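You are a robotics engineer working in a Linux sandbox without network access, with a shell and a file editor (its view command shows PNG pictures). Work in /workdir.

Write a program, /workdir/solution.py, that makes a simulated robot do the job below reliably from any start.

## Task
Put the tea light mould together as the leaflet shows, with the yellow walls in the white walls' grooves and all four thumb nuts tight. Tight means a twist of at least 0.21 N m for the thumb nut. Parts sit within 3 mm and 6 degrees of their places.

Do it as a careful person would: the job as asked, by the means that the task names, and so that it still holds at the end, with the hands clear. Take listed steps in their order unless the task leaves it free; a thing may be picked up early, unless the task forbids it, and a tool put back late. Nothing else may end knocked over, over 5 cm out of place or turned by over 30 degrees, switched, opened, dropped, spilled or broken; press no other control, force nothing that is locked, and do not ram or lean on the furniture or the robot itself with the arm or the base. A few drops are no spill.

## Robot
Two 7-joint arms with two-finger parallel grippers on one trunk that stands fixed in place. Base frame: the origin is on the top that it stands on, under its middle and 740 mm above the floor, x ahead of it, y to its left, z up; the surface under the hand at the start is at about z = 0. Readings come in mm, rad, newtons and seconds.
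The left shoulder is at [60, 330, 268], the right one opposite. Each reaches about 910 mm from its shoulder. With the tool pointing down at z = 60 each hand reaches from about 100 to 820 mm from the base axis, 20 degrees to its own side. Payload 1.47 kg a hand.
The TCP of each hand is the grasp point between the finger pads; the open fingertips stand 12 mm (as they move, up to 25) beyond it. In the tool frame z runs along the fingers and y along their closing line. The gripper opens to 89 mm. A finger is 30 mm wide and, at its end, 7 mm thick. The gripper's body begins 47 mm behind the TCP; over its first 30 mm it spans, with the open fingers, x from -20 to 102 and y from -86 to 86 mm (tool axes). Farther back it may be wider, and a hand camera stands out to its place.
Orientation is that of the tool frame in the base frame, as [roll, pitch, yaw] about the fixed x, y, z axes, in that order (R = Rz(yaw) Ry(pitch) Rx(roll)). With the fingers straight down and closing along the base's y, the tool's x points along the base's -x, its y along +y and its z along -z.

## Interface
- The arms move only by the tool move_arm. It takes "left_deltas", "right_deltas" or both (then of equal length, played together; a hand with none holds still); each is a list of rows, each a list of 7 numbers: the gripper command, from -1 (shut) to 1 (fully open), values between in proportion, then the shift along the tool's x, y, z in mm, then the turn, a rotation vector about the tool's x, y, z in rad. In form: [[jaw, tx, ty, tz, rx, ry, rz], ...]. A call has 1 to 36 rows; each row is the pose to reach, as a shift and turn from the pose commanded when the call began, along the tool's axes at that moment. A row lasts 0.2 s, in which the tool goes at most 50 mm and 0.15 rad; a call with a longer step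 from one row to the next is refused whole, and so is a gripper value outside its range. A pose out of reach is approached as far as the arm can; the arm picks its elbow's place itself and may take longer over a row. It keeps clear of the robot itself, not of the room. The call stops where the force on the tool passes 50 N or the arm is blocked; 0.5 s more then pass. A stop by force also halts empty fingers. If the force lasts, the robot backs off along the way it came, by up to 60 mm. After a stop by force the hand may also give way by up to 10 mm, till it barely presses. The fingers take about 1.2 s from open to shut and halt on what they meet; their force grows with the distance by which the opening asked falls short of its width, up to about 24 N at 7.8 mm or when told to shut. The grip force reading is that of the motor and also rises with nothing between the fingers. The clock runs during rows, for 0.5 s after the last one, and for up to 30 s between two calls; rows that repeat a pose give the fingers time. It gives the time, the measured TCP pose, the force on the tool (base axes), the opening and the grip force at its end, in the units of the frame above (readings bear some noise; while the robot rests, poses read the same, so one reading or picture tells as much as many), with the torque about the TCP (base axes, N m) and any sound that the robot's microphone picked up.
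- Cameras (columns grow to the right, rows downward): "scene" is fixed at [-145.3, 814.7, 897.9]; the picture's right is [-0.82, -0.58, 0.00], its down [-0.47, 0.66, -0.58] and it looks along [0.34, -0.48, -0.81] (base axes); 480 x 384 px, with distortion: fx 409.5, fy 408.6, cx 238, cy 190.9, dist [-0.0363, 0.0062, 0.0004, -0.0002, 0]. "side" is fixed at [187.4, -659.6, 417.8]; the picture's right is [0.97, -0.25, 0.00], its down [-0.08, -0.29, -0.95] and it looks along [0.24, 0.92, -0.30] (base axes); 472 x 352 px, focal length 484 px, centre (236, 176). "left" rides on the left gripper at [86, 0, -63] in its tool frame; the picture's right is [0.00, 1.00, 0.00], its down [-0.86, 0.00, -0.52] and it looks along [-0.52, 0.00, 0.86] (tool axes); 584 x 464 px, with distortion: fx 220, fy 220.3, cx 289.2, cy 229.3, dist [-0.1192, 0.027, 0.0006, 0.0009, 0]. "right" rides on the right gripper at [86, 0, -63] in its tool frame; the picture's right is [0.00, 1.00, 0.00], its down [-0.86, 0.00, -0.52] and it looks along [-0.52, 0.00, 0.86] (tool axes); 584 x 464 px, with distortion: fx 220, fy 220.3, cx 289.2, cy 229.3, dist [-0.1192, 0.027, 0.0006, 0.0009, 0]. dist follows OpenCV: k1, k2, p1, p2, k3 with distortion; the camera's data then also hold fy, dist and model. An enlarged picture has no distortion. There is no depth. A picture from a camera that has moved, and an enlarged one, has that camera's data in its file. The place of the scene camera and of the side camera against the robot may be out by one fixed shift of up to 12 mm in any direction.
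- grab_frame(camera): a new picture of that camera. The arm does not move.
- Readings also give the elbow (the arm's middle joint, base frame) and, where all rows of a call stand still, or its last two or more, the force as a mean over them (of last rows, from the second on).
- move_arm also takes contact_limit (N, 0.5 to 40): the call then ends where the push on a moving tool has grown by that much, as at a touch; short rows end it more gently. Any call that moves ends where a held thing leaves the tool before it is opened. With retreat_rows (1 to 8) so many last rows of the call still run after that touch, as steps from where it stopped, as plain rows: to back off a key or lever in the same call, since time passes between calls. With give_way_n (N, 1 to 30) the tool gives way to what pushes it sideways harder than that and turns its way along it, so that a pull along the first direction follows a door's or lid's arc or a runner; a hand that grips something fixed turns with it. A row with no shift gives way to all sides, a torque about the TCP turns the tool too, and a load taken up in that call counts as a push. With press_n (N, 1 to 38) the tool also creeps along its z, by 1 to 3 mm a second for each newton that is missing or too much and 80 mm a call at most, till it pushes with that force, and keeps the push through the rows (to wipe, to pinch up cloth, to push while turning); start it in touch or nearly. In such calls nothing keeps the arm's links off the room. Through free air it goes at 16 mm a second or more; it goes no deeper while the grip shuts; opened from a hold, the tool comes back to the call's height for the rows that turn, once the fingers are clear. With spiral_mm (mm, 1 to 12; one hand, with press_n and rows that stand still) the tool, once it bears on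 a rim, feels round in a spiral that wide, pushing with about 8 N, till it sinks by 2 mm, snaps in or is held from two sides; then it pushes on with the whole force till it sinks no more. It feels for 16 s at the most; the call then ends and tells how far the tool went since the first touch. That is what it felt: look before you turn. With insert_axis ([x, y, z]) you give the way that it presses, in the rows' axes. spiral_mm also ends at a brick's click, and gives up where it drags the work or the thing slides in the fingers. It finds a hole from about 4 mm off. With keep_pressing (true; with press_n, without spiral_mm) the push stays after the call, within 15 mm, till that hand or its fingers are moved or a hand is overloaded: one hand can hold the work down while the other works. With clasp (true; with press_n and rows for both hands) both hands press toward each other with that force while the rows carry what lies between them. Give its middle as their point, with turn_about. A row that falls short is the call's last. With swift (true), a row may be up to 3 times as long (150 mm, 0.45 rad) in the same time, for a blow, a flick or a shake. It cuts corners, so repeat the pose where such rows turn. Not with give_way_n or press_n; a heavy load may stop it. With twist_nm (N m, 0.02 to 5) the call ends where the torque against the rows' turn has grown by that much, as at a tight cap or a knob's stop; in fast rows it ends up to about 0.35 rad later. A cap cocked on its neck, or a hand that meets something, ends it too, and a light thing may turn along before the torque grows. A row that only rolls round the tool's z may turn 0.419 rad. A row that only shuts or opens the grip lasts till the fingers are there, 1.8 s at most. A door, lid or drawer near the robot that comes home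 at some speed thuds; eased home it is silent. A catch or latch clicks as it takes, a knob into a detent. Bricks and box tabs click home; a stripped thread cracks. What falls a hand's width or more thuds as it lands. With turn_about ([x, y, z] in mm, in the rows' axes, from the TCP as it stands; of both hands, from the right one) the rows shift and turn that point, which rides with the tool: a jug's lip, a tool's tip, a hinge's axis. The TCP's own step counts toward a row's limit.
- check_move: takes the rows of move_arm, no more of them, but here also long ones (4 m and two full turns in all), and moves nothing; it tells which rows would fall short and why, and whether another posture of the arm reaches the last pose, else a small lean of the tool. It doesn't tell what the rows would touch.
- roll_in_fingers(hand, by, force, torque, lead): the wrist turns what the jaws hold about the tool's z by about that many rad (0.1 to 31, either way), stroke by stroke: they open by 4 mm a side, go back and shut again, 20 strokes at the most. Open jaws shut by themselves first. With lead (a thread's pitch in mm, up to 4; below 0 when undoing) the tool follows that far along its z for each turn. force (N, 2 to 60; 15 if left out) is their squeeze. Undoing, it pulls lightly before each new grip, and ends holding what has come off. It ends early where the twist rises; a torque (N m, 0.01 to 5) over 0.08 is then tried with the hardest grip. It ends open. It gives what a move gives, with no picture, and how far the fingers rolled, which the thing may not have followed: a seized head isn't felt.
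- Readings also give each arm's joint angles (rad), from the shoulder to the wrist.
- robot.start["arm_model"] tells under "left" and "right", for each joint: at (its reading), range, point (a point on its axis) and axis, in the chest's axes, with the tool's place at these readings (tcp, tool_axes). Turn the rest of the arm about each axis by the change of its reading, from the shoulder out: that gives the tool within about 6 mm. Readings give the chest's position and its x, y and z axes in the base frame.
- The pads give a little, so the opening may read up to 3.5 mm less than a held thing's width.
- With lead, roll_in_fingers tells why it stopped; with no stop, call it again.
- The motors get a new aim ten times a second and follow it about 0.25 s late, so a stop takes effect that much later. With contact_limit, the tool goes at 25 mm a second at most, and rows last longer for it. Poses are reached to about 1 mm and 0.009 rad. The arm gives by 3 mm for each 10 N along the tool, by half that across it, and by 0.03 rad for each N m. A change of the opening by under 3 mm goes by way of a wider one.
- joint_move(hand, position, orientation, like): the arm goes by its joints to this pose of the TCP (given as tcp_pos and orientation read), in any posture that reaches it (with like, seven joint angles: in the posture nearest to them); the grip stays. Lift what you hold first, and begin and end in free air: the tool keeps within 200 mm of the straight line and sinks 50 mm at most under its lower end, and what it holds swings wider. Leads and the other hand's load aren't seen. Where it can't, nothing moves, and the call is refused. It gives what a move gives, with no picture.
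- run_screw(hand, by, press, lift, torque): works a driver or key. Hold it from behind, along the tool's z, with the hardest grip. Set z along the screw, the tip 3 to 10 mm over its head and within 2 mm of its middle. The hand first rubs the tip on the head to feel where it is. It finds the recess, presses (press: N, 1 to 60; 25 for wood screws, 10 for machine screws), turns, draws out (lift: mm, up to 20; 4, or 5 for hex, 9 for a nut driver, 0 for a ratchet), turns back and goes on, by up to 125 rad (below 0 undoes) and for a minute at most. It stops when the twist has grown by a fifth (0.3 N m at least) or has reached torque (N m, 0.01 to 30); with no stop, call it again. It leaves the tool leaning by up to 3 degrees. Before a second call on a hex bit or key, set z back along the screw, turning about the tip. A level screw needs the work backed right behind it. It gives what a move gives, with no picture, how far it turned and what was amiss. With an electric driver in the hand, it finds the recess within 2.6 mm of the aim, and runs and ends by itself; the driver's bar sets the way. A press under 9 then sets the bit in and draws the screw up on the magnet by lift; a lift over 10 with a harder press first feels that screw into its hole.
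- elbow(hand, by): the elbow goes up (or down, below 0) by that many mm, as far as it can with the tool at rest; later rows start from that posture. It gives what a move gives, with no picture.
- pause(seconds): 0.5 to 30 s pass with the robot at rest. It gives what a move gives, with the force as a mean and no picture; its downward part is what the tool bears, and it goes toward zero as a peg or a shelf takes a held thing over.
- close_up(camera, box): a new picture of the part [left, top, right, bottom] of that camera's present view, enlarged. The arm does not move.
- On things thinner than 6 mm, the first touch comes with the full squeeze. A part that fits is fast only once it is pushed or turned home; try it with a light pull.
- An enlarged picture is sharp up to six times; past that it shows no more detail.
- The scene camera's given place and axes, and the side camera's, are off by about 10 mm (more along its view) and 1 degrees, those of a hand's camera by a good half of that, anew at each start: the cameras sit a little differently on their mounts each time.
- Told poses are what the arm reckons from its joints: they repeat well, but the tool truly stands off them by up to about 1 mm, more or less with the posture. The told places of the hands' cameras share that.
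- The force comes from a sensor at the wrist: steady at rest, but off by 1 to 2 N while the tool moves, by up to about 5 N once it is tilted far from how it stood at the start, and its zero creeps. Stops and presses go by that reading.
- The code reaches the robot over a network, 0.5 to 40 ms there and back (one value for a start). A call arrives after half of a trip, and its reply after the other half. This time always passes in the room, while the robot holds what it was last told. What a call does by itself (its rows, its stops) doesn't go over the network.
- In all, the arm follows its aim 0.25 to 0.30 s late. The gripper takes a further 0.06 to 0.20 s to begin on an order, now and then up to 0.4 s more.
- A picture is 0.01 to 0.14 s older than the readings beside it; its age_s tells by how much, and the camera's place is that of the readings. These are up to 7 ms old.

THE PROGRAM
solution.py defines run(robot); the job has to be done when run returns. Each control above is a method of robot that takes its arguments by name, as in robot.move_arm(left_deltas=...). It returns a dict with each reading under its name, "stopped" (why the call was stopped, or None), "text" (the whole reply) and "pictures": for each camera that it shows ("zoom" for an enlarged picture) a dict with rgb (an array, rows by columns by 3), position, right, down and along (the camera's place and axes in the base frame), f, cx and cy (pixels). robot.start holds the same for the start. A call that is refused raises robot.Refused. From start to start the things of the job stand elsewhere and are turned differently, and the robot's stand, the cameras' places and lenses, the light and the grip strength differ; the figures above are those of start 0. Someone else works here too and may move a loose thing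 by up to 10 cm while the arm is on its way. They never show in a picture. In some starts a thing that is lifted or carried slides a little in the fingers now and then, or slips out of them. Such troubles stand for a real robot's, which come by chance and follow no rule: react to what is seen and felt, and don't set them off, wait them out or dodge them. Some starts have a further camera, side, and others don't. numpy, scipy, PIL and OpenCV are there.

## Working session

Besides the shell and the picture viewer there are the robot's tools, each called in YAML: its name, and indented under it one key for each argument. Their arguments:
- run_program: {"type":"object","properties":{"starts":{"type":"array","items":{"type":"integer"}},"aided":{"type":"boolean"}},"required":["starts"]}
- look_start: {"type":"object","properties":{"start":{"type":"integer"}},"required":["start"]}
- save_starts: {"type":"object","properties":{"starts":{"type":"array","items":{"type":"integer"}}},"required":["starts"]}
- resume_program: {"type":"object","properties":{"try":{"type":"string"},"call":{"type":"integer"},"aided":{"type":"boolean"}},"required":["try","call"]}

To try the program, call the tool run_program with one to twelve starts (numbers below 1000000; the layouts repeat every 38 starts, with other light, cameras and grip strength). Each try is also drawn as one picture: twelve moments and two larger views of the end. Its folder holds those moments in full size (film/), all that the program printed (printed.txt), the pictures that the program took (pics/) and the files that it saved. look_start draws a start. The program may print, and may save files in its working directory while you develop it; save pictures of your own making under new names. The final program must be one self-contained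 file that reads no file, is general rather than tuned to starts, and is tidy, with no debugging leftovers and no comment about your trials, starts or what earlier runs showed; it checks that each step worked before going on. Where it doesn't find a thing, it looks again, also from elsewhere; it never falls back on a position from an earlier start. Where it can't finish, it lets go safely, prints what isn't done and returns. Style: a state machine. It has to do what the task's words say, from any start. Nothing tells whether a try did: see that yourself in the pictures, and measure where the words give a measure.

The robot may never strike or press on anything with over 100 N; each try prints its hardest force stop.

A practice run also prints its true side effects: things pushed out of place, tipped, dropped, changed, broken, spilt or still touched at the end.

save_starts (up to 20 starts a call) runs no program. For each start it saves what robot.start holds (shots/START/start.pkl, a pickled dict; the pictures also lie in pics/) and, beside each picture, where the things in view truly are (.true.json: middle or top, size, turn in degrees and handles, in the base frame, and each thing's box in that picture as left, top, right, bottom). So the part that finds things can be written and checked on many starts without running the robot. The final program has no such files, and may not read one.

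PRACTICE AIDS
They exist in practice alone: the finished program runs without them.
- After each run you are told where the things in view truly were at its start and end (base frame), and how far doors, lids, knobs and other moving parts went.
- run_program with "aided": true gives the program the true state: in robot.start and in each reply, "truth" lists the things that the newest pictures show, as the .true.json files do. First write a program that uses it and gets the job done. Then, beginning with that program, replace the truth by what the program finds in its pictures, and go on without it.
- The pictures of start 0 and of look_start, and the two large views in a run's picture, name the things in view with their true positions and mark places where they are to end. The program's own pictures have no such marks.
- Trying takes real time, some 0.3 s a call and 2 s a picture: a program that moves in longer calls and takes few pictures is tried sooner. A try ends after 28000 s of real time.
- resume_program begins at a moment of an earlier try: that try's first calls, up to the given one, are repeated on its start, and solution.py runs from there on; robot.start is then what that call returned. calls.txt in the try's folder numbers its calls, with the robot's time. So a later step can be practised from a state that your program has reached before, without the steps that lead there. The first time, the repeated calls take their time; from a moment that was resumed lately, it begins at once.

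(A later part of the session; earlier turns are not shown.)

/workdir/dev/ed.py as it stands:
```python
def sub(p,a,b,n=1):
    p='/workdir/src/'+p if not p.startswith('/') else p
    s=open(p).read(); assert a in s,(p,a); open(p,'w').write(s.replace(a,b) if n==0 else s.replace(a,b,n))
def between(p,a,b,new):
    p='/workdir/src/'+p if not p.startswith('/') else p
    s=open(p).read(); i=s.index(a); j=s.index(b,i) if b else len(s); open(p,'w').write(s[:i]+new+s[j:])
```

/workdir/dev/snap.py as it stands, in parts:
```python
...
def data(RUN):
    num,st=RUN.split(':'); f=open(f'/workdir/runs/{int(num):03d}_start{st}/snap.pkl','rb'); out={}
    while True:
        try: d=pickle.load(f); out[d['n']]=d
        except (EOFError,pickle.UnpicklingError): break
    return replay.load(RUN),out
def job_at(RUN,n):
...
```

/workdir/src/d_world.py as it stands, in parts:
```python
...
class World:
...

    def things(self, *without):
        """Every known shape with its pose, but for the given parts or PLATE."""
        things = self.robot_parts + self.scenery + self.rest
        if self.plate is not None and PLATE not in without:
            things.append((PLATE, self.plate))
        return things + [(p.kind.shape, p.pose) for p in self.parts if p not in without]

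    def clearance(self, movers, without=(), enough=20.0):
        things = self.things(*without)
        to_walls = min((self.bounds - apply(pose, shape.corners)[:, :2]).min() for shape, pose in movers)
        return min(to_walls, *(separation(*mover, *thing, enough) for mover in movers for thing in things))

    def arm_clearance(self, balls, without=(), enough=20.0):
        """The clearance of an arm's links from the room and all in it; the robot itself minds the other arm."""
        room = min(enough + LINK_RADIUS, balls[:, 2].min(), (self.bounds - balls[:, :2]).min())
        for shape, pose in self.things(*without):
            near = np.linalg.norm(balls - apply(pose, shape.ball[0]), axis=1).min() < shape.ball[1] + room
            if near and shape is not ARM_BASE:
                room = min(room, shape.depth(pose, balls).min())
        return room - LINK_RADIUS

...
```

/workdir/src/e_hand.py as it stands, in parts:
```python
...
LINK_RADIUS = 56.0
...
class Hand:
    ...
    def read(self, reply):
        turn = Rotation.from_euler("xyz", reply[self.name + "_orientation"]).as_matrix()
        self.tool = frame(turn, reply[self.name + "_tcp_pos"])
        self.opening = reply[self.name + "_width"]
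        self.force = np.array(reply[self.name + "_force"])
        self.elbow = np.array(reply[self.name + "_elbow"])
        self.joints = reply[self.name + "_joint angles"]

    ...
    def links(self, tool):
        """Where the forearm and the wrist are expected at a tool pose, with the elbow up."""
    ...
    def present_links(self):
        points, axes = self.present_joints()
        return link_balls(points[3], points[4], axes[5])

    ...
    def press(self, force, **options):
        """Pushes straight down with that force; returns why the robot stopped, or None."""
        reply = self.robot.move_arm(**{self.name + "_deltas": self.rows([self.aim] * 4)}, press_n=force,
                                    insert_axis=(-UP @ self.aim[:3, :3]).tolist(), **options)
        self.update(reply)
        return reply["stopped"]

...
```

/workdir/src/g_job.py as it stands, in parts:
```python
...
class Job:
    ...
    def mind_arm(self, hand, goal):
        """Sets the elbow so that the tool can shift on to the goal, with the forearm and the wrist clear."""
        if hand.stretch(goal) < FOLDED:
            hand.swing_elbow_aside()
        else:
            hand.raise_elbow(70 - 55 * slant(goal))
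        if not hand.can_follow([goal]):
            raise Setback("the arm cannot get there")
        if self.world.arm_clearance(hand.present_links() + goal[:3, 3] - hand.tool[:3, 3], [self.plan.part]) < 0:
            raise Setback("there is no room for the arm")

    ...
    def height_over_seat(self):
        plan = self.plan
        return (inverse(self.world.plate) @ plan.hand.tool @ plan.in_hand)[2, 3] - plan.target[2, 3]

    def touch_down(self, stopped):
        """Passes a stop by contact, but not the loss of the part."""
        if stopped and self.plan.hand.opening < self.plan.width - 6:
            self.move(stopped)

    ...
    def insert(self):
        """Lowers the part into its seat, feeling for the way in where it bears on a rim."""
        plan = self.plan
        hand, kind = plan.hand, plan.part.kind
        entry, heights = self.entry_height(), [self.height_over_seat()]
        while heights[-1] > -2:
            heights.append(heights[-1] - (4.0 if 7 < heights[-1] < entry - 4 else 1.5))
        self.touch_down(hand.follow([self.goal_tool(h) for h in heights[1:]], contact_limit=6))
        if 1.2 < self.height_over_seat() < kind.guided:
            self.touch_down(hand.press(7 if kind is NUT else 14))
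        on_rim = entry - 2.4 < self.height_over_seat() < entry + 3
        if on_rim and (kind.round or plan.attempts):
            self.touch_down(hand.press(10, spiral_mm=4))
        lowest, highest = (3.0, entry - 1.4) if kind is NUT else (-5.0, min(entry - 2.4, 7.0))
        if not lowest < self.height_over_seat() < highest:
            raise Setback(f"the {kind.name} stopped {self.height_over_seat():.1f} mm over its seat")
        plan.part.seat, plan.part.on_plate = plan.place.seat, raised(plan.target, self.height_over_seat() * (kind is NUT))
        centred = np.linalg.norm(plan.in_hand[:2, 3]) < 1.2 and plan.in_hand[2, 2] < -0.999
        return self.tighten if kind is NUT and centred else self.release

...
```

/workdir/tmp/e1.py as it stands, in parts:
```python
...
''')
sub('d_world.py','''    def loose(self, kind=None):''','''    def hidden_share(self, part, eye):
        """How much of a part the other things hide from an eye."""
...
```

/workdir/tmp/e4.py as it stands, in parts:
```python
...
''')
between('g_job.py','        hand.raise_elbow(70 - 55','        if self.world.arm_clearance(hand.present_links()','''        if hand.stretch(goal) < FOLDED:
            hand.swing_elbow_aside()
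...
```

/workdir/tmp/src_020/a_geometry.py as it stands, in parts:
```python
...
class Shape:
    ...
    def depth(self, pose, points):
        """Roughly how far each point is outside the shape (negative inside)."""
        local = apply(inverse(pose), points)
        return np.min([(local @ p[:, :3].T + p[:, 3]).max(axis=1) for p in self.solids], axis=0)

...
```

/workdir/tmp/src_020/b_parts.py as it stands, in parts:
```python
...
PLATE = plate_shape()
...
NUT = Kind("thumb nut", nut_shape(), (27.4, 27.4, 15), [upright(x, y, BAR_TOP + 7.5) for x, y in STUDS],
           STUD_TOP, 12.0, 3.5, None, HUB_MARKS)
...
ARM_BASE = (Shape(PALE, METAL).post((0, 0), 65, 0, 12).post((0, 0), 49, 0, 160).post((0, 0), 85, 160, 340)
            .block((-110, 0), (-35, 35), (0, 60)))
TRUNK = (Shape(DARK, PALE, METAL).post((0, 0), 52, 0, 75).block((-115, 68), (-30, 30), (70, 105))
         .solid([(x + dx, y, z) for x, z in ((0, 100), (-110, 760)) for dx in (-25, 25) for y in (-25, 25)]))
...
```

```bash
cd /workdir && cat > tmp/h5.py <<'E'
import sys; sys.path.insert(0,'dev')
from snap import *
job=job_at('20:82',303); calls,_=data('20:82'); h=job.hands[1]
for n in (296,305,308):
    h.read(calls[n][2]); balls=h.present_links()+[0,0,-45]; print(n,calls[n][0],h.joints,h.elbow,'\n',balls.round().tolist())
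    for sh,p in job.world.things(): 
        d=sh.depth(p,balls).min()-LINK_RADIUS
        if d<30: print([k for k,v in vars(S).items() if v is sh],round(d))
print(h.links(h.tool).round().tolist())
E
python3 tmp/h5.py
```

```text
296 move_arm [0.012, -0.211, 1.497, 2.524, 1.038, 0.239, -0.96] [   2.  -277.9  554.8] 
 [[50.0, -82.0, 341.0], [34.0, -147.0, 398.0], [18.0, -213.0, 454.0], [2.0, -278.0, 510.0], [40.0, 19.0, 304.0], [93.0, -52.0, 266.0]]
['TRUNK'] -8
[] 20
305 move_arm [0.033, -0.209, 1.48, 2.531, 1.019, 0.229, -0.935] [   2.1 -280.   555.9] 
 [[50.0, -84.0, 341.0], [34.0, -149.0, 397.0], [18.0, -214.0, 454.0], [2.0, -279.0, 511.0], [38.0, 16.0, 303.0], [93.0, -53.0, 266.0]]
['TRUNK'] -10
[] 23
308 move_arm [0.033, -0.209, 1.48, 2.529, 1.018, 0.23, -0.935] [   2.1 -280.   555.9] 
 [[50.0, -83.0, 341.0], [34.0, -149.0, 398.0], [18.0, -214.0, 454.0], [2.0, -279.0, 511.0], [38.0, 17.0, 303.0], [93.0, -53.0, 267.0]]
['TRUNK'] -10
[] 22
[[84.0, -101.0, 381.0], [77.0, -165.0, 441.0], [71.0, -228.0, 502.0], [64.0, -291.0, 563.0], [49.0, -17.0, 330.0], [132.0, -59.0, 309.0], [110.0, -108.0, 377.0], [95.0, -169.0, 439.0], [80.0, -230.0, 501.0], [64.0, -291.0, 563.0], [78.0, -38.0, 316.0], [173.0, -56.0, 316.0]]
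```

```bash
cd /workdir && cat > tmp/e5.py <<'E'
import sys; sys.path.insert(0,'dev')
from ed import sub, between
between('d_world.py','    def things(self, *without):','    def clearance','''    def things(self, *without):
        """Every known shape with its pose, but for the given parts or shapes."""
        things = self.robot_parts + self.scenery + self.rest + [(PLATE, self.plate)] * (self.plate is not None)
        return ([(shape, pose) for shape, pose in things if shape not in without]
                + [(part.kind.shape, part.pose) for part in self.parts if part not in without])

''')
sub('d_world.py','for shape, pose in self.things(*without):\n            near','for shape, pose in self.things(ARM_BASE, *without):\n            near')
sub('d_world.py','if near and shape is not ARM_BASE:','if near:')
sub('g_job.py','''        if self.world.arm_clearance(hand.present_links() + goal[:3, 3] - hand.tool[:3, 3], [self.plan.part]) < 0:
''','''        links = hand.present_links() + goal[:3, 3] - hand.tool[:3, 3]
        if self.world.arm_clearance(links, [self.plan.part, TRUNK]) < 0:
''')
sub('g_job.py','''        if 1.2 < self.height_over_seat() < kind.guided:
            self.touch_down(hand.press(7 if kind is NUT else 14))
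''','''        before = math.inf
        while 1.2 < self.height_over_seat() < min(kind.guided, before - 4):
            before = self.height_over_seat()
            self.touch_down(hand.press(7 if kind is NUT else 14))
''')
E
python3 tmp/e5.py && timeout 500 python3 dev/t_plan.py 22 12 && python3 dev/build.py dev/rec.py dev/loose.py dev/trace.py dev/abort.py
```

```text
22 l1 l6/0.50 l3 l3 l3 l3 l4 r7 l1 r2 [nut l4/-0.39>-0.39 w27 at300,260] l1 [nut r13/-0.52>-0.52 w27 at300,260] l1 roll-room 43 41s
12 l3 l4/-0.25 l3 l6/0.50 l3 l7/-0.25 l5/-0.25 l7/-0.50 l1 l1 l1 l21 roll-room -31 20s
2534 lines
```

run_program:
  starts: [98,96,88,70,54,99,68,109,75,76,40,41]

```text
start 98: the program ran to its end; ended at 1091 s after 911 calls; force stops 0; side effects: none; picture: runs/027_start98/film.png
truly, at the start (base frame, mm): mould plate middle [247.0, 6.0, 39.0], turned -85.0 degrees; mould core middle [64.0, -117.0, 10.0], turned -86.0 degrees; long mould wall middle [294.0, 254.0, 20.0], turned -171.0 degrees; short mould wall middle [338.0, 185.0, 20.0], turned 85.0 degrees; clamp bar middle [301.0, -247.0, 16.0], turned -81.0 degrees; mould core middle [399.0, 61.0, 10.0], turned 22.0 degrees; long mould wall middle [486.0, 336.0, 20.0], turned 15.0 degrees; short mould wall middle [441.0, 183.0, 20.0], turned 24.0 degrees; clamp bar middle [313.0, -320.0, 16.0], turned -81.0 degrees; thumb nut middle [155.0, -213.0, 8.0], turned -132.0 degrees; thumb nut middle [326.0, -171.0, 8.0], turned -175.0 degrees; thumb nut middle [146.0, -380.0, 8.0], turned 60.0 degrees; thumb nut middle [535.0, -275.0, 8.0], turned 6.0 degrees; mould leaflet middle [576.0, 5.0, 133.0], turned -91.0 degrees; clamp bar rest middle [307.0, -284.0, 6.0], turned -81.0 degrees
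truly, at the end (base frame, mm): mould plate middle [247.0, 6.0, 39.0], turned -85.0 degrees; mould core middle [250.0, -27.0, 30.0], turned 24.0 degrees; long mould wall middle [285.0, 8.0, 40.0], turned 95.0 degrees; short mould wall middle [240.0, 81.0, 40.0], turned 95.0 degrees; clamp bar middle [254.0, -86.0, 64.0], turned -85.0 degrees; mould core middle [244.0, 40.0, 30.0], turned 11.0 degrees; long mould wall middle [208.0, 2.0, 40.0], turned -85.0 degrees; short mould wall middle [252.0, -71.0, 40.0], turned 95.0 degrees; clamp bar middle [239.0, 98.0, 64.0], turned 94.0 degrees; thumb nut middle [277.0, 101.0, 81.0], turned 178.0 degrees; thumb nut middle [292.0, -83.0, 81.0], turned -152.0 degrees; thumb nut middle [146.0, -380.0, 8.0], turned 60.0 degrees; thumb nut middle [216.0, -89.0, 81.0], turned 120.0 degrees; resin clock face middle [286.0, -500.0, 46.0], turned -65.0 degrees
Setback in carry: the arm was stopped in row 1 (right hand): the held thing left the tool; the commanded pose is now the measured one
Setback in approach: the arm cannot get there
Setback in approach: the arm cannot get there
Setback in approach: the arm cannot get there
Setback in approach: the arm cannot get there
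Setback in approach: the arm cannot get there
Setback in approach: the arm cannot get there
Setback in approach: the arm cannot get there
Setback in approach: the arm cannot get there
Not done: 1 x thumb nut not in place

start 96: the program ran to its end; ended at 797 s after 522 calls; force stops 0; side effects: none; picture: runs/027_start96/film.png
truly, at the start (base frame, mm): mould plate middle [265.0, -4.0, 39.0], turned -90.0 degrees; mould core middle [362.0, -287.0, 10.0], turned 24.0 degrees; long mould wall middle [304.0, 171.0, 20.0], turned -177.0 degrees; short mould wall middle [413.0, 87.0, 20.0], turned -180.0 degrees; clamp bar middle [256.0, -259.0, 16.0], turned -89.0 degrees; mould core middle [130.0, 31.0, 10.0], turned 172.0 degrees; long mould wall middle [288.0, 242.0, 20.0], turned 3.0 degrees; short mould wall middle [144.0, 208.0, 20.0], turned -171.0 degrees; clamp bar middle [258.0, -333.0, 16.0], turned -89.0 degrees; thumb nut middle [227.0, -183.0, 8.0], turned -163.0 degrees; thumb nut middle [411.0, -63.0, 8.0], turned -112.0 degrees; thumb nut middle [40.0, -191.0, 8.0], turned 178.0 degrees; thumb nut middle [143.0, -201.0, 8.0], turned -112.0 degrees; mould leaflet middle [580.0, 15.0, 133.0], turned -90.0 degrees; clamp bar rest middle [257.0, -296.0, 6.0], turned -89.0 degrees; resin clock face middle [286.0, -500.0, 46.0], turned -65.0 degrees
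truly, at the end (base frame, mm): mould plate middle [265.0, -4.0, 39.0], turned -90.0 degrees; mould core middle [265.0, 29.0, 30.0], turned 70.0 degrees; long mould wall middle [227.0, -4.0, 40.0], turned -90.0 degrees; short mould wall middle [265.0, 72.0, 40.0], turned 90.0 degrees; clamp bar middle [266.0, -96.0, 64.0], turned -89.0 degrees; mould core middle [265.0, -38.0, 30.0], turned -123.0 degrees; long mould wall middle [303.0, -5.0, 40.0], turned 90.0 degrees; short mould wall middle [265.0, -81.0, 40.0], turned -90.0 degrees; clamp bar middle [264.0, 88.0, 64.0], turned -90.0 degrees; thumb nut middle [227.0, -97.0, 81.0], turned -147.0 degrees; thumb nut middle [303.0, -96.0, 81.0], turned -110.0 degrees; thumb nut middle [303.0, 88.0, 81.0], turned 94.0 degrees; thumb nut middle [227.0, 87.0, 81.0], turned -123.0 degrees; resin clock face middle [286.0, -500.0, 46.0], turned -65.0 degrees; clock face block middle [286.0, -500.0, 20.0], turned -90.0 degrees
Setback in grasp: the mould core is no longer between the fingers
Setback in insert: the long wall stopped 7.6 mm over its seat
Setback in insert: the long wall stopped 9.2 mm over its seat
The mould is put together and all four nuts are tight.

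start 88: the program ran to its end; ended at 935 s after 800 calls; force stops 0; side effects: none; picture: runs/027_start88/film.png
truly, at the start (base frame, mm): mould plate middle [236.0, 426.0, 39.0], turned -86.0 degrees; mould core middle [372.0, 453.0, 10.0], turned 75.0 degrees; long mould wall middle [315.0, 592.0, 20.0], turned -176.0 degrees; short mould wall middle [42.0, 497.0, 20.0], turned -164.0 degrees; clamp bar middle [141.0, 221.0, 16.0], turned -113.0 degrees; mould core middle [297.0, 199.0, 10.0], turned -105.0 degrees; long mould wall middle [136.0, 682.0, 20.0], turned 16.0 degrees; short mould wall middle [333.0, 721.0, 20.0], turned 132.0 degrees; clamp bar middle [112.0, 153.0, 16.0], turned -113.0 degrees; thumb nut middle [397.0, -31.0, 8.0], turned -110.0 degrees; thumb nut middle [353.0, 385.0, 8.0], turned 43.0 degrees; thumb nut middle [321.0, 262.0, 8.0], turned -113.0 degrees; thumb nut middle [409.0, 302.0, 8.0], turned 166.0 degrees; resin clock face middle [286.0, -100.0, 46.0], turned -65.0 degrees; clock face block middle [286.0, -100.0, 20.0], turned -90.0 degrees; clamp bar rest middle [126.0, 187.0, 6.0], turned -113.0 degrees
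truly, at the end (base frame, mm): mould plate middle [236.0, 426.0, 39.0], turned -86.0 degrees; mould core middle [233.0, 459.0, 30.0], turned 79.0 degrees; long mould wall middle [274.0, 428.0, 40.0], turned 94.0 degrees; short mould wall middle [241.0, 349.0, 40.0], turned 94.0 degrees; clamp bar middle [230.0, 518.0, 64.0], turned -85.0 degrees; mould core middle [238.0, 392.0, 30.0], turned -71.0 degrees; long mould wall middle [197.0, 422.0, 40.0], turned -86.0 degrees; short mould wall middle [230.0, 501.0, 40.0], turned 94.0 degrees; clamp bar middle [243.0, 334.0, 64.0], turned -85.0 degrees; thumb nut middle [205.0, 331.0, 81.0], turned -143.0 degrees; thumb nut middle [267.0, 520.0, 80.0], turned 87.0 degrees; thumb nut middle [280.0, 337.0, 80.0], turned -80.0 degrees; thumb nut middle [191.0, 515.0, 81.0], turned -69.0 degrees; clock movement middle [220.0, -655.0, 27.0], turned -90.0 degrees; stud holder middle [296.0, -533.0, 6.0], turned -90.0 degrees; clock hand holder middle [371.0, -655.0, 10.0], turned -90.0 degrees
Setback in align: the thumb nut is not seen as it should be in the fingers
Setback in align: the thumb nut is not seen as it should be in the fingers
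Setback in align: the thumb nut is not seen as it should be in the fingers
Setback in align: the thumb nut is not seen as it should be in the fingers
Setback in align: the thumb nut is not seen as it should be in the fingers
Setback in align: the thumb nut is not seen as it should be in the fingers
Setback in align: the thumb nut is not seen as it should be in the fingers
Setback in align: the thumb nut is not seen as it should be in the fingers
Setback in align: the thumb nut is not seen as it should be in the fingers
Not done: 1 x thumb nut not in place

start 70: the program ran to its end; ended at 717 s after 433 calls; force stops 0; side effects: none; picture: runs/027_start70/film.png
truly, at the start (base frame, mm): mould plate middle [253.0, 19.0, 39.0], turned 171.0 degrees; mould core middle [231.0, -367.0, 10.0], turned -59.0 degrees; long mould wall middle [436.0, 87.0, 20.0], turned -87.0 degrees; short mould wall middle [304.0, 386.0, 20.0], turned -61.0 degrees; clamp bar middle [216.0, -141.0, 16.0], turned -126.0 degrees; mould core middle [469.0, -213.0, 10.0], turned 45.0 degrees; long mould wall middle [206.0, 251.0, 20.0], turned 87.0 degrees; short mould wall middle [516.0, 368.0, 20.0], turned 148.0 degrees; clamp bar middle [173.0, -202.0, 16.0], turned -126.0 degrees; thumb nut middle [342.0, -274.0, 8.0], turned 71.0 degrees; thumb nut middle [431.0, -152.0, 8.0], turned -174.0 degrees; thumb nut middle [427.0, -89.0, 8.0], turned -36.0 degrees; thumb nut middle [318.0, -351.0, 8.0], turned 99.0 degrees; clamp bar rest middle [194.0, -172.0, 6.0], turned -126.0 degrees; resin clock face middle [336.0, -450.0, 46.0], turned -65.0 degrees; mould leaflet middle [595.0, 101.0, 133.0], turned -93.0 degrees
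truly, at the end (base frame, mm): mould plate middle [252.0, 16.0, 39.0], turned 171.0 degrees; mould core middle [219.0, 22.0, 30.0], turned -68.0 degrees; long mould wall middle [247.0, -21.0, 40.0], turned -9.0 degrees; short mould wall middle [178.0, 28.0, 40.0], turned 171.0 degrees; clamp bar middle [163.0, 32.0, 64.0], turned 171.0 degrees; mould core middle [286.0, 11.0, 30.0], turned 97.0 degrees; long mould wall middle [259.0, 54.0, 40.0], turned 171.0 degrees; short mould wall middle [329.0, 4.0, 40.0], turned -9.0 degrees; clamp bar middle [344.0, 2.0, 64.0], turned 171.0 degrees; thumb nut middle [156.0, -6.0, 80.0], turned 136.0 degrees; thumb nut middle [349.0, 39.0, 81.0], turned -136.0 degrees; thumb nut middle [337.0, -36.0, 81.0], turned -19.0 degrees; thumb nut middle [168.0, 69.0, 80.0], turned 131.0 degrees; resin clock face middle [342.0, -454.0, 46.0], turned -64.0 degrees; clock face block middle [336.0, -450.0, 20.0], turned -90.0 degrees
The mould is put together and all four nuts are tight.

start 54: the program ran to its end; ended at 658 s after 438 calls; force stops 0; side effects: none; picture: runs/027_start54/film.png
truly, at the start (base frame, mm): mould plate middle [287.0, 30.0, 39.0], turned -94.0 degrees; mould core middle [356.0, -156.0, 10.0], turned -120.0 degrees; long mould wall middle [288.0, 213.0, 20.0], turned -167.0 degrees; short mould wall middle [129.0, 19.0, 20.0], turned 22.0 degrees; clamp bar middle [274.0, -254.0, 16.0], turned -87.0 degrees; mould core middle [81.0, -59.0, 10.0], turned -124.0 degrees; long mould wall middle [337.0, 364.0, 20.0], turned -1.0 degrees; short mould wall middle [238.0, 301.0, 20.0], turned -133.0 degrees; clamp bar middle [278.0, -328.0, 16.0], turned -87.0 degrees; thumb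 nut middle [204.0, -182.0, 8.0], turned 154.0 degrees; thumb nut middle [368.0, -307.0, 8.0], turned -85.0 degrees; thumb nut middle [11.0, -182.0, 8.0], turned 156.0 degrees; thumb nut middle [405.0, 60.0, 8.0], turned 66.0 degrees; mould leaflet middle [557.0, -1.0, 133.0], turned -95.0 degrees; clamp bar rest middle [276.0, -291.0, 6.0], turned -87.0 degrees
truly, at the end (base frame, mm): mould plate middle [285.0, 28.0, 39.0], turned -94.0 degrees; mould core middle [283.0, -6.0, 30.0], turned -124.0 degrees; long mould wall middle [247.0, 30.0, 40.0], turned -94.0 degrees; short mould wall middle [280.0, -48.0, 40.0], turned 86.0 degrees; clamp bar middle [279.0, -63.0, 64.0], turned -94.0 degrees; mould core middle [287.0, 61.0, 30.0], turned -144.0 degrees; long mould wall middle [324.0, 25.0, 40.0], turned 86.0 degrees; short mould wall middle [291.0, 103.0, 40.0], turned -94.0 degrees; clamp bar middle [291.0, 119.0, 64.0], turned -94.0 degrees; thumb nut middle [241.0, -61.0, 81.0], turned -172.0 degrees; thumb nut middle [316.0, -67.0, 81.0], turned -28.0 degrees; thumb nut middle [254.0, 122.0, 81.0], turned -10.0 degrees; thumb nut middle [330.0, 117.0, 81.0], turned 94.0 degrees; resin clock face middle [286.0, -500.0, 46.0], turned -65.0 degrees
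Setback in insert: the long wall stopped 8.5 mm over its seat
The mould is put together and all four nuts are tight.

start 99: the program ran to its end; ended at 696 s after 464 calls; force stops 0; side effects: none; picture: runs/027_start99/film.png
truly, at the start (base frame, mm): mould plate middle [359.0, -2.0, 39.0], turned -162.0 degrees; mould core middle [95.0, -223.0, 10.0], turned -105.0 degrees; long mould wall middle [374.0, 247.0, 20.0], turned 179.0 degrees; short mould wall middle [107.0, 189.0, 20.0], turned 177.0 degrees; clamp bar middle [298.0, -205.0, 16.0], turned -92.0 degrees; mould core middle [114.0, -100.0, 10.0], turned 36.0 degrees; long mould wall middle [390.0, 316.0, 20.0], turned 14.0 degrees; short mould wall middle [216.0, 180.0, 20.0], turned -73.0 degrees; clamp bar middle [296.0, -279.0, 16.0], turned -92.0 degrees; thumb nut middle [98.0, 47.0, 8.0], turned -106.0 degrees; thumb nut middle [315.0, -145.0, 8.0], turned -14.0 degrees; thumb nut middle [500.0, -225.0, 8.0], turned -180.0 degrees; thumb nut middle [404.0, -296.0, 8.0], turned 82.0 degrees; clamp bar rest middle [297.0, -242.0, 6.0], turned -92.0 degrees; mould leaflet middle [614.0, 43.0, 133.0], turned -90.0 degrees; resin clock face middle [336.0, -450.0, 46.0], turned -65.0 degrees
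truly, at the end (base frame, mm): mould plate middle [359.0, -3.0, 39.0], turned -162.0 degrees; mould core middle [390.0, 8.0, 30.0], turned -72.0 degrees; long mould wall middle [347.0, 34.0, 40.0], turned -162.0 degrees; short mould wall middle [432.0, 21.0, 40.0], turned -162.0 degrees; clamp bar middle [271.0, -31.0, 64.0], turned -162.0 degrees; mould core middle [327.0, -13.0, 30.0], turned 10.0 degrees; long mould wall middle [371.0, -39.0, 40.0], turned 18.0 degrees; short mould wall middle [287.0, -27.0, 40.0], turned 18.0 degrees; clamp bar middle [447.0, 26.0, 64.0], turned 18.0 degrees; thumb nut middle [434.0, 62.0, 81.0], turned -140.0 degrees; thumb nut middle [283.0, -68.0, 81.0], turned 6.0 degrees; thumb nut middle [458.0, -10.0, 80.0], turned -154.0 degrees; thumb nut middle [259.0, 4.0, 80.0], turned 147.0 degrees; resin clock face middle [336.0, -450.0, 46.0], turned -65.0 degrees
Setback in carry: the arm was stopped in row 3 (right hand): the held thing left the tool; the commanded pose is now the measured one
The mould is put together and all four nuts are tight.

start 68: the program ran to its end; ended at 608 s after 424 calls; force stops 0; side effects: none; picture: runs/027_start68/film.png
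truly, at the start (base frame, mm): mould plate middle [268.0, 105.0, 39.0], turned 7.0 degrees; mould core middle [293.0, 264.0, 10.0], turned -19.0 degrees; long mould wall middle [280.0, 380.0, 20.0], turned 173.0 degrees; short mould wall middle [268.0, 499.0, 20.0], turned 66.0 degrees; clamp bar middle [281.0, -87.0, 16.0], turned -98.0 degrees; mould core middle [487.0, 1.0, 10.0], turned 171.0 degrees; long mould wall middle [340.0, 440.0, 20.0], turned 178.0 degrees; short mould wall middle [412.0, 270.0, 20.0], turned -42.0 degrees; clamp bar middle [271.0, -160.0, 16.0], turned -98.0 degrees; thumb nut middle [137.0, -211.0, 8.0], turned -142.0 degrees; thumb nut middle [458.0, -193.0, 8.0], turned -79.0 degrees; thumb nut middle [596.0, -115.0, 8.0], turned 2.0 degrees; thumb nut middle [447.0, -124.0, 8.0], turned 17.0 degrees; mould leaflet middle [630.0, 223.0, 133.0], turned -91.0 degrees; clamp bar rest middle [276.0, -123.0, 6.0], turned -98.0 degrees
truly, at the end (base frame, mm): mould plate middle [268.0, 105.0, 39.0], turned 7.0 degrees; mould core middle [301.0, 109.0, 30.0], turned -28.0 degrees; long mould wall middle [272.0, 67.0, 40.0], turned 8.0 degrees; short mould wall middle [192.0, 94.0, 40.0], turned 8.0 degrees; clamp bar middle [177.0, 94.0, 64.0], turned -173.0 degrees; mould core middle [234.0, 100.0, 30.0], turned 178.0 degrees; long mould wall middle [262.0, 142.0, 40.0], turned -172.0 degrees; short mould wall middle [343.0, 114.0, 40.0], turned -173.0 degrees; clamp bar middle [359.0, 116.0, 64.0], turned 8.0 degrees; thumb nut middle [172.0, 130.0, 81.0], turned -104.0 degrees; thumb nut middle [354.0, 154.0, 81.0], turned -45.0 degrees; thumb nut middle [181.0, 55.0, 81.0], turned 81.0 degrees; thumb nut middle [364.0, 79.0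, 81.0], turned 45.0 degrees; stud holder middle [346.0, -783.0, 6.0], turned -90.0 degrees
Setback in align: the plate is not where it was
The mould is put together and all four nuts are tight.

start 109: the program ran to its end; ended at 593 s after 411 calls; force stops 0; side effects: none; picture: runs/027_start109/film.png
truly, at the start (base frame, mm): mould plate middle [281.0, 15.0, 39.0], turned -90.0 degrees; mould core middle [152.0, -13.0, 10.0], turned -27.0 degrees; long mould wall middle [393.0, 144.0, 20.0], turned 90.0 degrees; short mould wall middle [134.0, 131.0, 20.0], turned 110.0 degrees; clamp bar middle [345.0, -188.0, 16.0], turned -121.0 degrees; mould core middle [173.0, -184.0, 10.0], turned 92.0 degrees; long mould wall middle [444.0, 260.0, 20.0], turned -82.0 degrees; short mould wall middle [175.0, 240.0, 20.0], turned -55.0 degrees; clamp bar middle [307.0, -252.0, 16.0], turned -121.0 degrees; thumb nut middle [401.0, -43.0, 8.0], turned 143.0 degrees; thumb nut middle [163.0, -305.0, 8.0], turned 117.0 degrees; thumb nut middle [314.0, -365.0, 8.0], turned 160.0 degrees; thumb nut middle [534.0, -247.0, 8.0], turned -145.0 degrees; mould leaflet middle [580.0, 43.0, 133.0], turned -90.0 degrees; clamp bar rest middle [326.0, -220.0, 6.0], turned -121.0 degrees
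truly, at the end (base frame, mm): mould plate middle [280.0, 15.0, 39.0], turned -90.0 degrees; mould core middle [280.0, -19.0, 30.0], turned -27.0 degrees; long mould wall middle [319.0, 15.0, 40.0], turned 90.0 degrees; short mould wall middle [280.0, 91.0, 40.0], turned 90.0 degrees; clamp bar middle [280.0, -76.0, 64.0], turned -90.0 degrees; mould core middle [281.0, 49.0, 30.0], turned 33.0 degrees; long mould wall middle [242.0, 15.0, 40.0], turned -90.0 degrees; short mould wall middle [281.0, -62.0, 40.0], turned -90.0 degrees; clamp bar middle [281.0, 106.0, 64.0], turned -90.0 degrees; thumb nut middle [319.0, -77.0, 81.0], turned 157.0 degrees; thumb nut middle [242.0, 107.0, 80.0], turned 39.0 degrees; thumb nut middle [318.0, 107.0, 81.0], turned -173.0 degrees; thumb nut middle [243.0, -77.0, 81.0], turned -82.0 degrees; resin clock face middle [286.0, -500.0, 46.0], turned -65.0 degrees
The mould is put together and all four nuts are tight.

start 75: the program ran to its end; ended at 626 s after 418 calls; force stops 0; side effects: none; picture: runs/027_start75/film.png
truly, at the start (base frame, mm): mould plate middle [179.0, 13.0, 39.0], turned 98.0 degrees; mould core middle [482.0, -301.0, 10.0], turned -111.0 degrees; long mould wall middle [357.0, 197.0, 20.0], turned 177.0 degrees; short mould wall middle [312.0, 46.0, 20.0], turned 62.0 degrees; clamp bar middle [301.0, -219.0, 16.0], turned -82.0 degrees; mould core middle [409.0, 140.0, 10.0], turned 11.0 degrees; long mould wall middle [373.0, 309.0, 20.0], turned -30.0 degrees; short mould wall middle [402.0, 423.0, 20.0], turned -79.0 degrees; clamp bar middle [312.0, -293.0, 16.0], turned -82.0 degrees; thumb nut middle [559.0, -180.0, 8.0], turned 156.0 degrees; thumb nut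 middle [425.0, -108.0, 8.0], turned -53.0 degrees; thumb nut middle [93.0, -216.0, 8.0], turned -158.0 degrees; thumb nut middle [420.0, -330.0, 8.0], turned 121.0 degrees; clamp bar rest middle [306.0, -256.0, 6.0], turned -82.0 degrees; resin clock face middle [336.0, -450.0, 46.0], turned -65.0 degrees; mould leaflet middle [628.0, 98.0, 133.0], turned -89.0 degrees
truly, at the end (base frame, mm): mould plate middle [179.0, 10.0, 39.0], turned 97.0 degrees; mould core middle [182.0, -24.0, 30.0], turned -44.0 degrees; long mould wall middle [216.0, 14.0, 40.0], turned 97.0 degrees; short mould wall middle [169.0, 85.0, 40.0], turned 97.0 degrees; clamp bar middle [189.0, -81.0, 64.0], turned -84.0 degrees; mould core middle [174.0, 44.0, 30.0], turned 18.0 degrees; long mould wall middle [140.0, 5.0, 40.0], turned -83.0 degrees; short mould wall middle [186.0, -66.0, 40.0], turned -83.0 degrees; clamp bar middle [168.0, 102.0, 64.0], turned -83.0 degrees; thumb nut middle [151.0, -86.0, 81.0], turned -135.0 degrees; thumb nut middle [227.0, -77.0, 81.0], turned -10.0 degrees; thumb nut middle [130.0, 97.0, 81.0], turned 137.0 degrees; thumb nut middle [206.0, 106.0, 81.0], turned -168.0 degrees; resin clock face middle [336.0, -450.0, 46.0], turned -65.0 degrees; clock face block middle [336.0, -450.0, 20.0], turned -90.0 degrees
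The mould is put together and all four nuts are tight.

start 76: the program ran to its end; ended at 586 s after 429 calls; force stops 0; side effects: none; picture: runs/027_start76/film.png
truly, at the start (base frame, mm): mould plate middle [316.0, 296.0, 39.0], turned 85.0 degrees; mould core middle [572.0, 6.0, 10.0], turned -128.0 degrees; long mould wall middle [464.0, 624.0, 20.0], turned 5.0 degrees; short mould wall middle [337.0, 494.0, 20.0], turned -4.0 degrees; clamp bar middle [299.0, 57.0, 16.0], turned -105.0 degrees; mould core middle [186.0, 256.0, 10.0], turned 50.0 degrees; long mould wall middle [173.0, 600.0, 20.0], turned 166.0 degrees; short mould wall middle [451.0, 336.0, 20.0], turned 40.0 degrees; clamp bar middle [280.0, -14.0, 16.0], turned -105.0 degrees; thumb nut middle [127.0, 102.0, 8.0], turned 21.0 degrees; thumb nut middle [446.0, 204.0, 8.0], turned -61.0 degrees; thumb nut middle [423.0, 112.0, 8.0], turned -117.0 degrees; thumb nut middle [597.0, -65.0, 8.0], turned 78.0 degrees; mould leaflet middle [598.0, 304.0, 133.0], turned -90.0 degrees; clamp bar rest middle [289.0, 22.0, 6.0], turned -105.0 degrees; resin clock face middle [336.0, -250.0, 46.0], turned -65.0 degrees
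truly, at the end (base frame, mm): mould plate middle [316.0, 296.0, 39.0], turned 85.0 degrees; mould core middle [313.0, 262.0, 30.0], turned -118.0 degrees; long mould wall middle [277.0, 300.0, 40.0], turned -95.0 degrees; short mould wall middle [308.0, 220.0, 40.0], turned -95.0 degrees; clamp bar middle [307.0, 205.0, 64.0], turned -95.0 degrees; mould core middle [319.0, 330.0, 30.0], turned 105.0 degrees; long mould wall middle [354.0, 293.0, 40.0], turned 85.0 degrees; short mould wall middle [323.0, 372.0, 40.0], turned 85.0 degrees; clamp bar middle [325.0, 388.0, 64.0], turned -95.0 degrees; thumb nut middle [269.0, 208.0, 81.0], turned 83.0 degrees; thumb nut middle [362.0, 384.0, 80.0], turned 3.0 degrees; thumb nut middle [345.0, 201.0, 81.0], turned -91.0 degrees; thumb nut middle [286.0, 391.0, 81.0], turned 139.0 degrees; stud holder middle [346.0, -683.0, 6.0], turned -90.0 degrees; clock movement middle [270.0, -805.0, 27.0], turned -90.0 degrees
Setback in carry: the arm was stopped in row 9 (left hand): the held thing left the tool; the commanded pose is now the measured one
Setback in insert: the long wall stopped 55.6 mm over its seat
The mould is put together and all four nuts are tight.

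start 40: the program ran to its end; ended at 633 s after 407 calls; force stops 0; side effects: none; picture: runs/027_start40/film.png
truly, at the start (base frame, mm): mould plate middle [236.0, 29.0, 39.0], turned 179.0 degrees; mould core middle [387.0, -283.0, 10.0], turned 38.0 degrees; long mould wall middle [252.0, 150.0, 20.0], turned 176.0 degrees; short mould wall middle [65.0, 169.0, 20.0], turned 58.0 degrees; clamp bar middle [288.0, -247.0, 16.0], turned -123.0 degrees; mould core middle [113.0, -108.0, 10.0], turned 154.0 degrees; long mould wall middle [434.0, 357.0, 20.0], turned -176.0 degrees; short mould wall middle [332.0, 237.0, 20.0], turned -156.0 degrees; clamp bar middle [248.0, -309.0, 16.0], turned -123.0 degrees; thumb nut middle [408.0, 118.0, 8.0], turned -140.0 degrees; thumb nut middle [414.0, 37.0, 8.0], turned 50.0 degrees; thumb nut middle [221.0, -91.0, 8.0], turned -143.0 degrees; thumb nut middle [342.0, -142.0, 8.0], turned -97.0 degrees; mould leaflet middle [567.0, 112.0, 133.0], turned -91.0 degrees; clamp bar rest middle [268.0, -278.0, 6.0], turned -123.0 degrees
truly, at the end (base frame, mm): mould plate middle [236.0, 29.0, 39.0], turned 179.0 degrees; mould core middle [202.0, 30.0, 30.0], turned 96.0 degrees; long mould wall middle [236.0, 67.0, 40.0], turned 179.0 degrees; short mould wall middle [159.0, 32.0, 40.0], turned -1.0 degrees; clamp bar middle [328.0, 27.0, 64.0], turned 179.0 degrees; mould core middle [270.0, 27.0, 30.0], turned 138.0 degrees; long mould wall middle [235.0, -10.0, 40.0], turned -1.0 degrees; short mould wall middle [312.0, 27.0, 40.0], turned 179.0 degrees; clamp bar middle [144.0, 31.0, 64.0], turned -2.0 degrees; thumb nut middle [143.0, -7.0, 81.0], turned -112.0 degrees; thumb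 nut middle [329.0, 65.0, 81.0], turned 87.0 degrees; thumb nut middle [145.0, 69.0, 80.0], turned -128.0 degrees; thumb nut middle [327.0, -11.0, 81.0], turned -63.0 degrees; resin clock face middle [286.0, -500.0, 46.0], turned -65.0 degrees
The mould is put together and all four nuts are tight.

start 41: the program ran to its end; ended at 543 s after 370 calls; force stops 0; side effects: none; picture: runs/027_start41/film.png
truly, at the start (base frame, mm): mould plate middle [358.0, 232.0, 39.0], turned 31.0 degrees; mould core middle [311.0, -163.0, 10.0], turned 166.0 degrees; long mould wall middle [263.0, 477.0, 20.0], turned 20.0 degrees; short mould wall middle [139.0, 198.0, 20.0], turned 90.0 degrees; clamp bar middle [280.0, -20.0, 16.0], turned -89.0 degrees; mould core middle [47.0, 99.0, 10.0], turned -25.0 degrees; long mould wall middle [358.0, 388.0, 20.0], turned 3.0 degrees; short mould wall middle [545.0, 461.0, 20.0], turned -105.0 degrees; clamp bar middle [282.0, -94.0, 16.0], turned -89.0 degrees; thumb nut middle [465.0, -109.0, 8.0], turned -97.0 degrees; thumb nut middle [433.0, 33.0, 8.0], turned 158.0 degrees; thumb nut middle [445.0, -40.0, 8.0], turned 167.0 degrees; thumb nut middle [390.0, -110.0, 8.0], turned -158.0 degrees; mould leaflet middle [622.0, 158.0, 133.0], turned -87.0 degrees; clamp bar rest middle [281.0, -57.0, 6.0], turned -89.0 degrees; resin clock face middle [336.0, -350.0, 46.0], turned -65.0 degrees
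truly, at the end (base frame, mm): mould plate middle [357.0, 231.0, 39.0], turned 31.0 degrees; mould core middle [328.0, 214.0, 30.0], turned -164.0 degrees; long mould wall middle [338.0, 264.0, 40.0], turned -149.0 degrees; short mould wall middle [292.0, 192.0, 40.0], turned 31.0 degrees; clamp bar middle [280.0, 184.0, 64.0], turned -149.0 degrees; mould core middle [387.0, 248.0, 30.0], turned -54.0 degrees; long mould wall middle [377.0, 198.0, 40.0], turned 31.0 degrees; short mould wall middle [423.0, 270.0, 40.0], turned -149.0 degrees; clamp bar middle [437.0, 279.0, 64.0], turned -149.0 degrees; thumb nut middle [417.0, 311.0, 80.0], turned -51.0 degrees; thumb nut middle [298.0, 151.0, 81.0], turned 175.0 degrees; thumb nut middle [456.0, 246.0, 80.0], turned -154.0 degrees; thumb nut middle [259.0, 216.0, 81.0], turned -126.0 degrees; stud holder middle [346.0, -783.0, 6.0], turned -90.0 degrees
The mould is put together and all four nuts are tight.
```

```bash
cd /workdir; python3 dev/tr.py 27:98 400 | cut -c1-220 | tail -32; python3 dev/tr.py 27:88 400 | cut -c1-200 | tail -24
```

```text
n415 t574 cpu2.1 choose left N(301,259,7) -> 2 [278. 101.  97.] cost 1.2 lean -0.00 open 43
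n437 t594 cpu0.0 insert -> tighten h 6.2
n444 t625 cpu26.6 choose -> rethink
n490 t638 cpu0.0 rethink -> survey
n490 t638 cpu1.9 survey -> choose C#0(243,40,30) C#1(248,-28,30) L#1(207,3,41) L#0(283,9,41) S#0(239,83,41) S#1(251,-71,41) B#1(253,-86,65) N#1T(290,-83,82) N#3T(215,-89,80) N#2T(276,101,82) B#0(238,98,65) N(146,-380,8) 
n506 t670 cpu0.7 search -> choose  missing [0, 0, 0, 0, 0] scenery 3 rest 1
n525 t697 cpu17.7 choose right N(146,-379,8) -> None [380.  44.  27.] cost 53.5 lean 1.05 open 31
n573 t697 cpu0.0 approach -> EXC Setback('the arm cannot get there')
n578 t721 cpu5.2 search -> choose  missing [0, 0, 0, 0, 0] scenery 3 rest 1
n595 t739 cpu21.4 choose right N(146,-379,7) -> None [307. 248.  31.] cost 19.7 lean -0.52 open 43
n620 t739 cpu0.1 approach -> EXC Setback('the arm cannot get there')
n625 t774 cpu5.2 search -> choose  missing [0, 0, 0, 0, 0] scenery 3 rest 1
n642 t792 cpu21.1 choose right N(146,-379,8) -> None [307. 248.  31.] cost 23.7 lean -0.52 open 43
n667 t792 cpu0.1 approach -> EXC Setback('the arm cannot get there')
n672 t827 cpu4.9 search -> choose  missing [0, 0, 0, 0, 0] scenery 3 rest 1
n689 t846 cpu26.2 choose right N(146,-379,8) -> None [307. 248.  31.] cost 32.6 lean -0.52 open 43
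n730 t846 cpu0.1 approach -> EXC Setback('the arm cannot get there')
n735 t885 cpu5.0 search -> choose  missing [0, 0, 0, 0, 0] scenery 3 rest 1
n752 t904 cpu24.9 choose right N(146,-379,7) -> None [307. 248.  31.] cost 38.9 lean -0.52 open 43
n784 t904 cpu0.1 approach -> EXC Setback('the arm cannot get there')
n789 t942 cpu5.5 search -> choose  missing [0, 0, 0, 0, 0] scenery 3 rest 1
n806 t960 cpu30.1 choose right N(146,-379,8) -> None [306. 249.  30.] cost 18.7 lean -0.39 open 43
n841 t960 cpu0.2 approach -> EXC Setback('the arm cannot get there')
n848 t1004 cpu5.5 search -> choose  missing [0, 0, 0, 0, 0] scenery 3 rest 1
n865 t1023 cpu10.3 choose right N(146,-379,8) -> None [307. 248.  31.] cost 28.3 lean -0.52 open 37
n873 t1023 cpu0.1 approach -> EXC Setback('the arm cannot get there')
n878 t1046 cpu5.3 search -> choose  missing [0, 0, 0, 0, 0] scenery 3 rest 1
n895 t1065 cpu9.3 choose right N(146,-379,8) -> None [310. 250.  31.] cost 33.4 lean -0.52 open 43
n904 t1065 cpu0.1 approach -> EXC Setback('the arm cannot get there')
n908 t1086 cpu0.0 finish -> None
n489 t611 cpu1.2 search -> choose  missing [0, 0, 0, 0, 0] scenery 3 rest 1
n506 t632 cpu0.7 choose left N(280,180,8) -> 3 [204. 331.  96.] cost 27.5 lean -0.00 open 43
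n521 t649 cpu0.0 align -> EXC Setback('the N is not seen as it should be in the fingers')
n524 t651 cpu0.6 reconsider -> carry left N(204,331,239) -> None [280. 180.  28.] cost 27.5 lean -0.00 open 43
n543 t667 cpu1.0 search -> choose  missing [0, 0, 0, 0, 0] scenery 3 rest 1
n560 t688 cpu0.6 choose left N(280,180,7) -> 3 [204. 331.  96.] cost 29.4 lean -0.00 open 43
n576 t704 cpu0.0 align -> EXC Setback('the N is not seen as it should be in the fingers')
n579 t706 cpu0.6 reconsider -> carry left N(205,330,239) -> None [280. 180.  28.] cost 29.4 lean -0.00 open 43
n598 t722 cpu1.2 search -> choose  missing [0, 0, 0, 0, 0] scenery 3 rest 1
n615 t743 cpu0.7 choose left N(280,180,8) -> 3 [205. 331.  96.] cost 31.1 lean -0.00 open 43
n630 t757 cpu0.0 align -> EXC Setback('the N is not seen as it should be in the fingers')
n633 t759 cpu0.6 reconsider -> carry left N(205,330,239) -> None [280. 180.  29.] cost 31.1 lean -0.00 open 43
n652 t775 cpu1.2 search -> choose  missing [0, 0, 0, 0, 0] scenery 3 rest 1
n669 t796 cpu0.7 choose left N(280,180,8) -> 3 [205. 331.  96.] cost 31.2 lean 0.00 open 43
n684 t812 cpu0.0 align -> EXC Setback('the N is not seen as it should be in the fingers')
n687 t814 cpu0.6 reconsider -> carry left N(205,331,239) -> None [280. 180.  28.] cost 31.2 lean 0.00 open 43
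n706 t830 cpu1.1 search -> choose  missing [0, 0, 0, 0, 0] scenery 3 rest 1
n723 t851 cpu0.6 choose left N(281,180,8) -> 3 [204. 331.  96.] cost 33.3 lean -0.00 open 43
n739 t867 cpu0.0 align -> EXC Setback('the N is not seen as it should be in the fingers')
n742 t869 cpu0.6 reconsider -> carry left N(204,332,239) -> None [280. 180.  29.] cost 33.3 lean -0.00 open 43
n761 t885 cpu1.2 search -> choose  missing [0, 0, 0, 0, 0] scenery 3 rest 1
n778 t906 cpu0.7 choose left N(280,180,8) -> 3 [205. 331.  96.] cost 35.1 lean 0.00 open 43
n793 t920 cpu0.0 align -> EXC Setback('the N is not seen as it should be in the fingers')
n795 t921 cpu0.1 finish -> None
```

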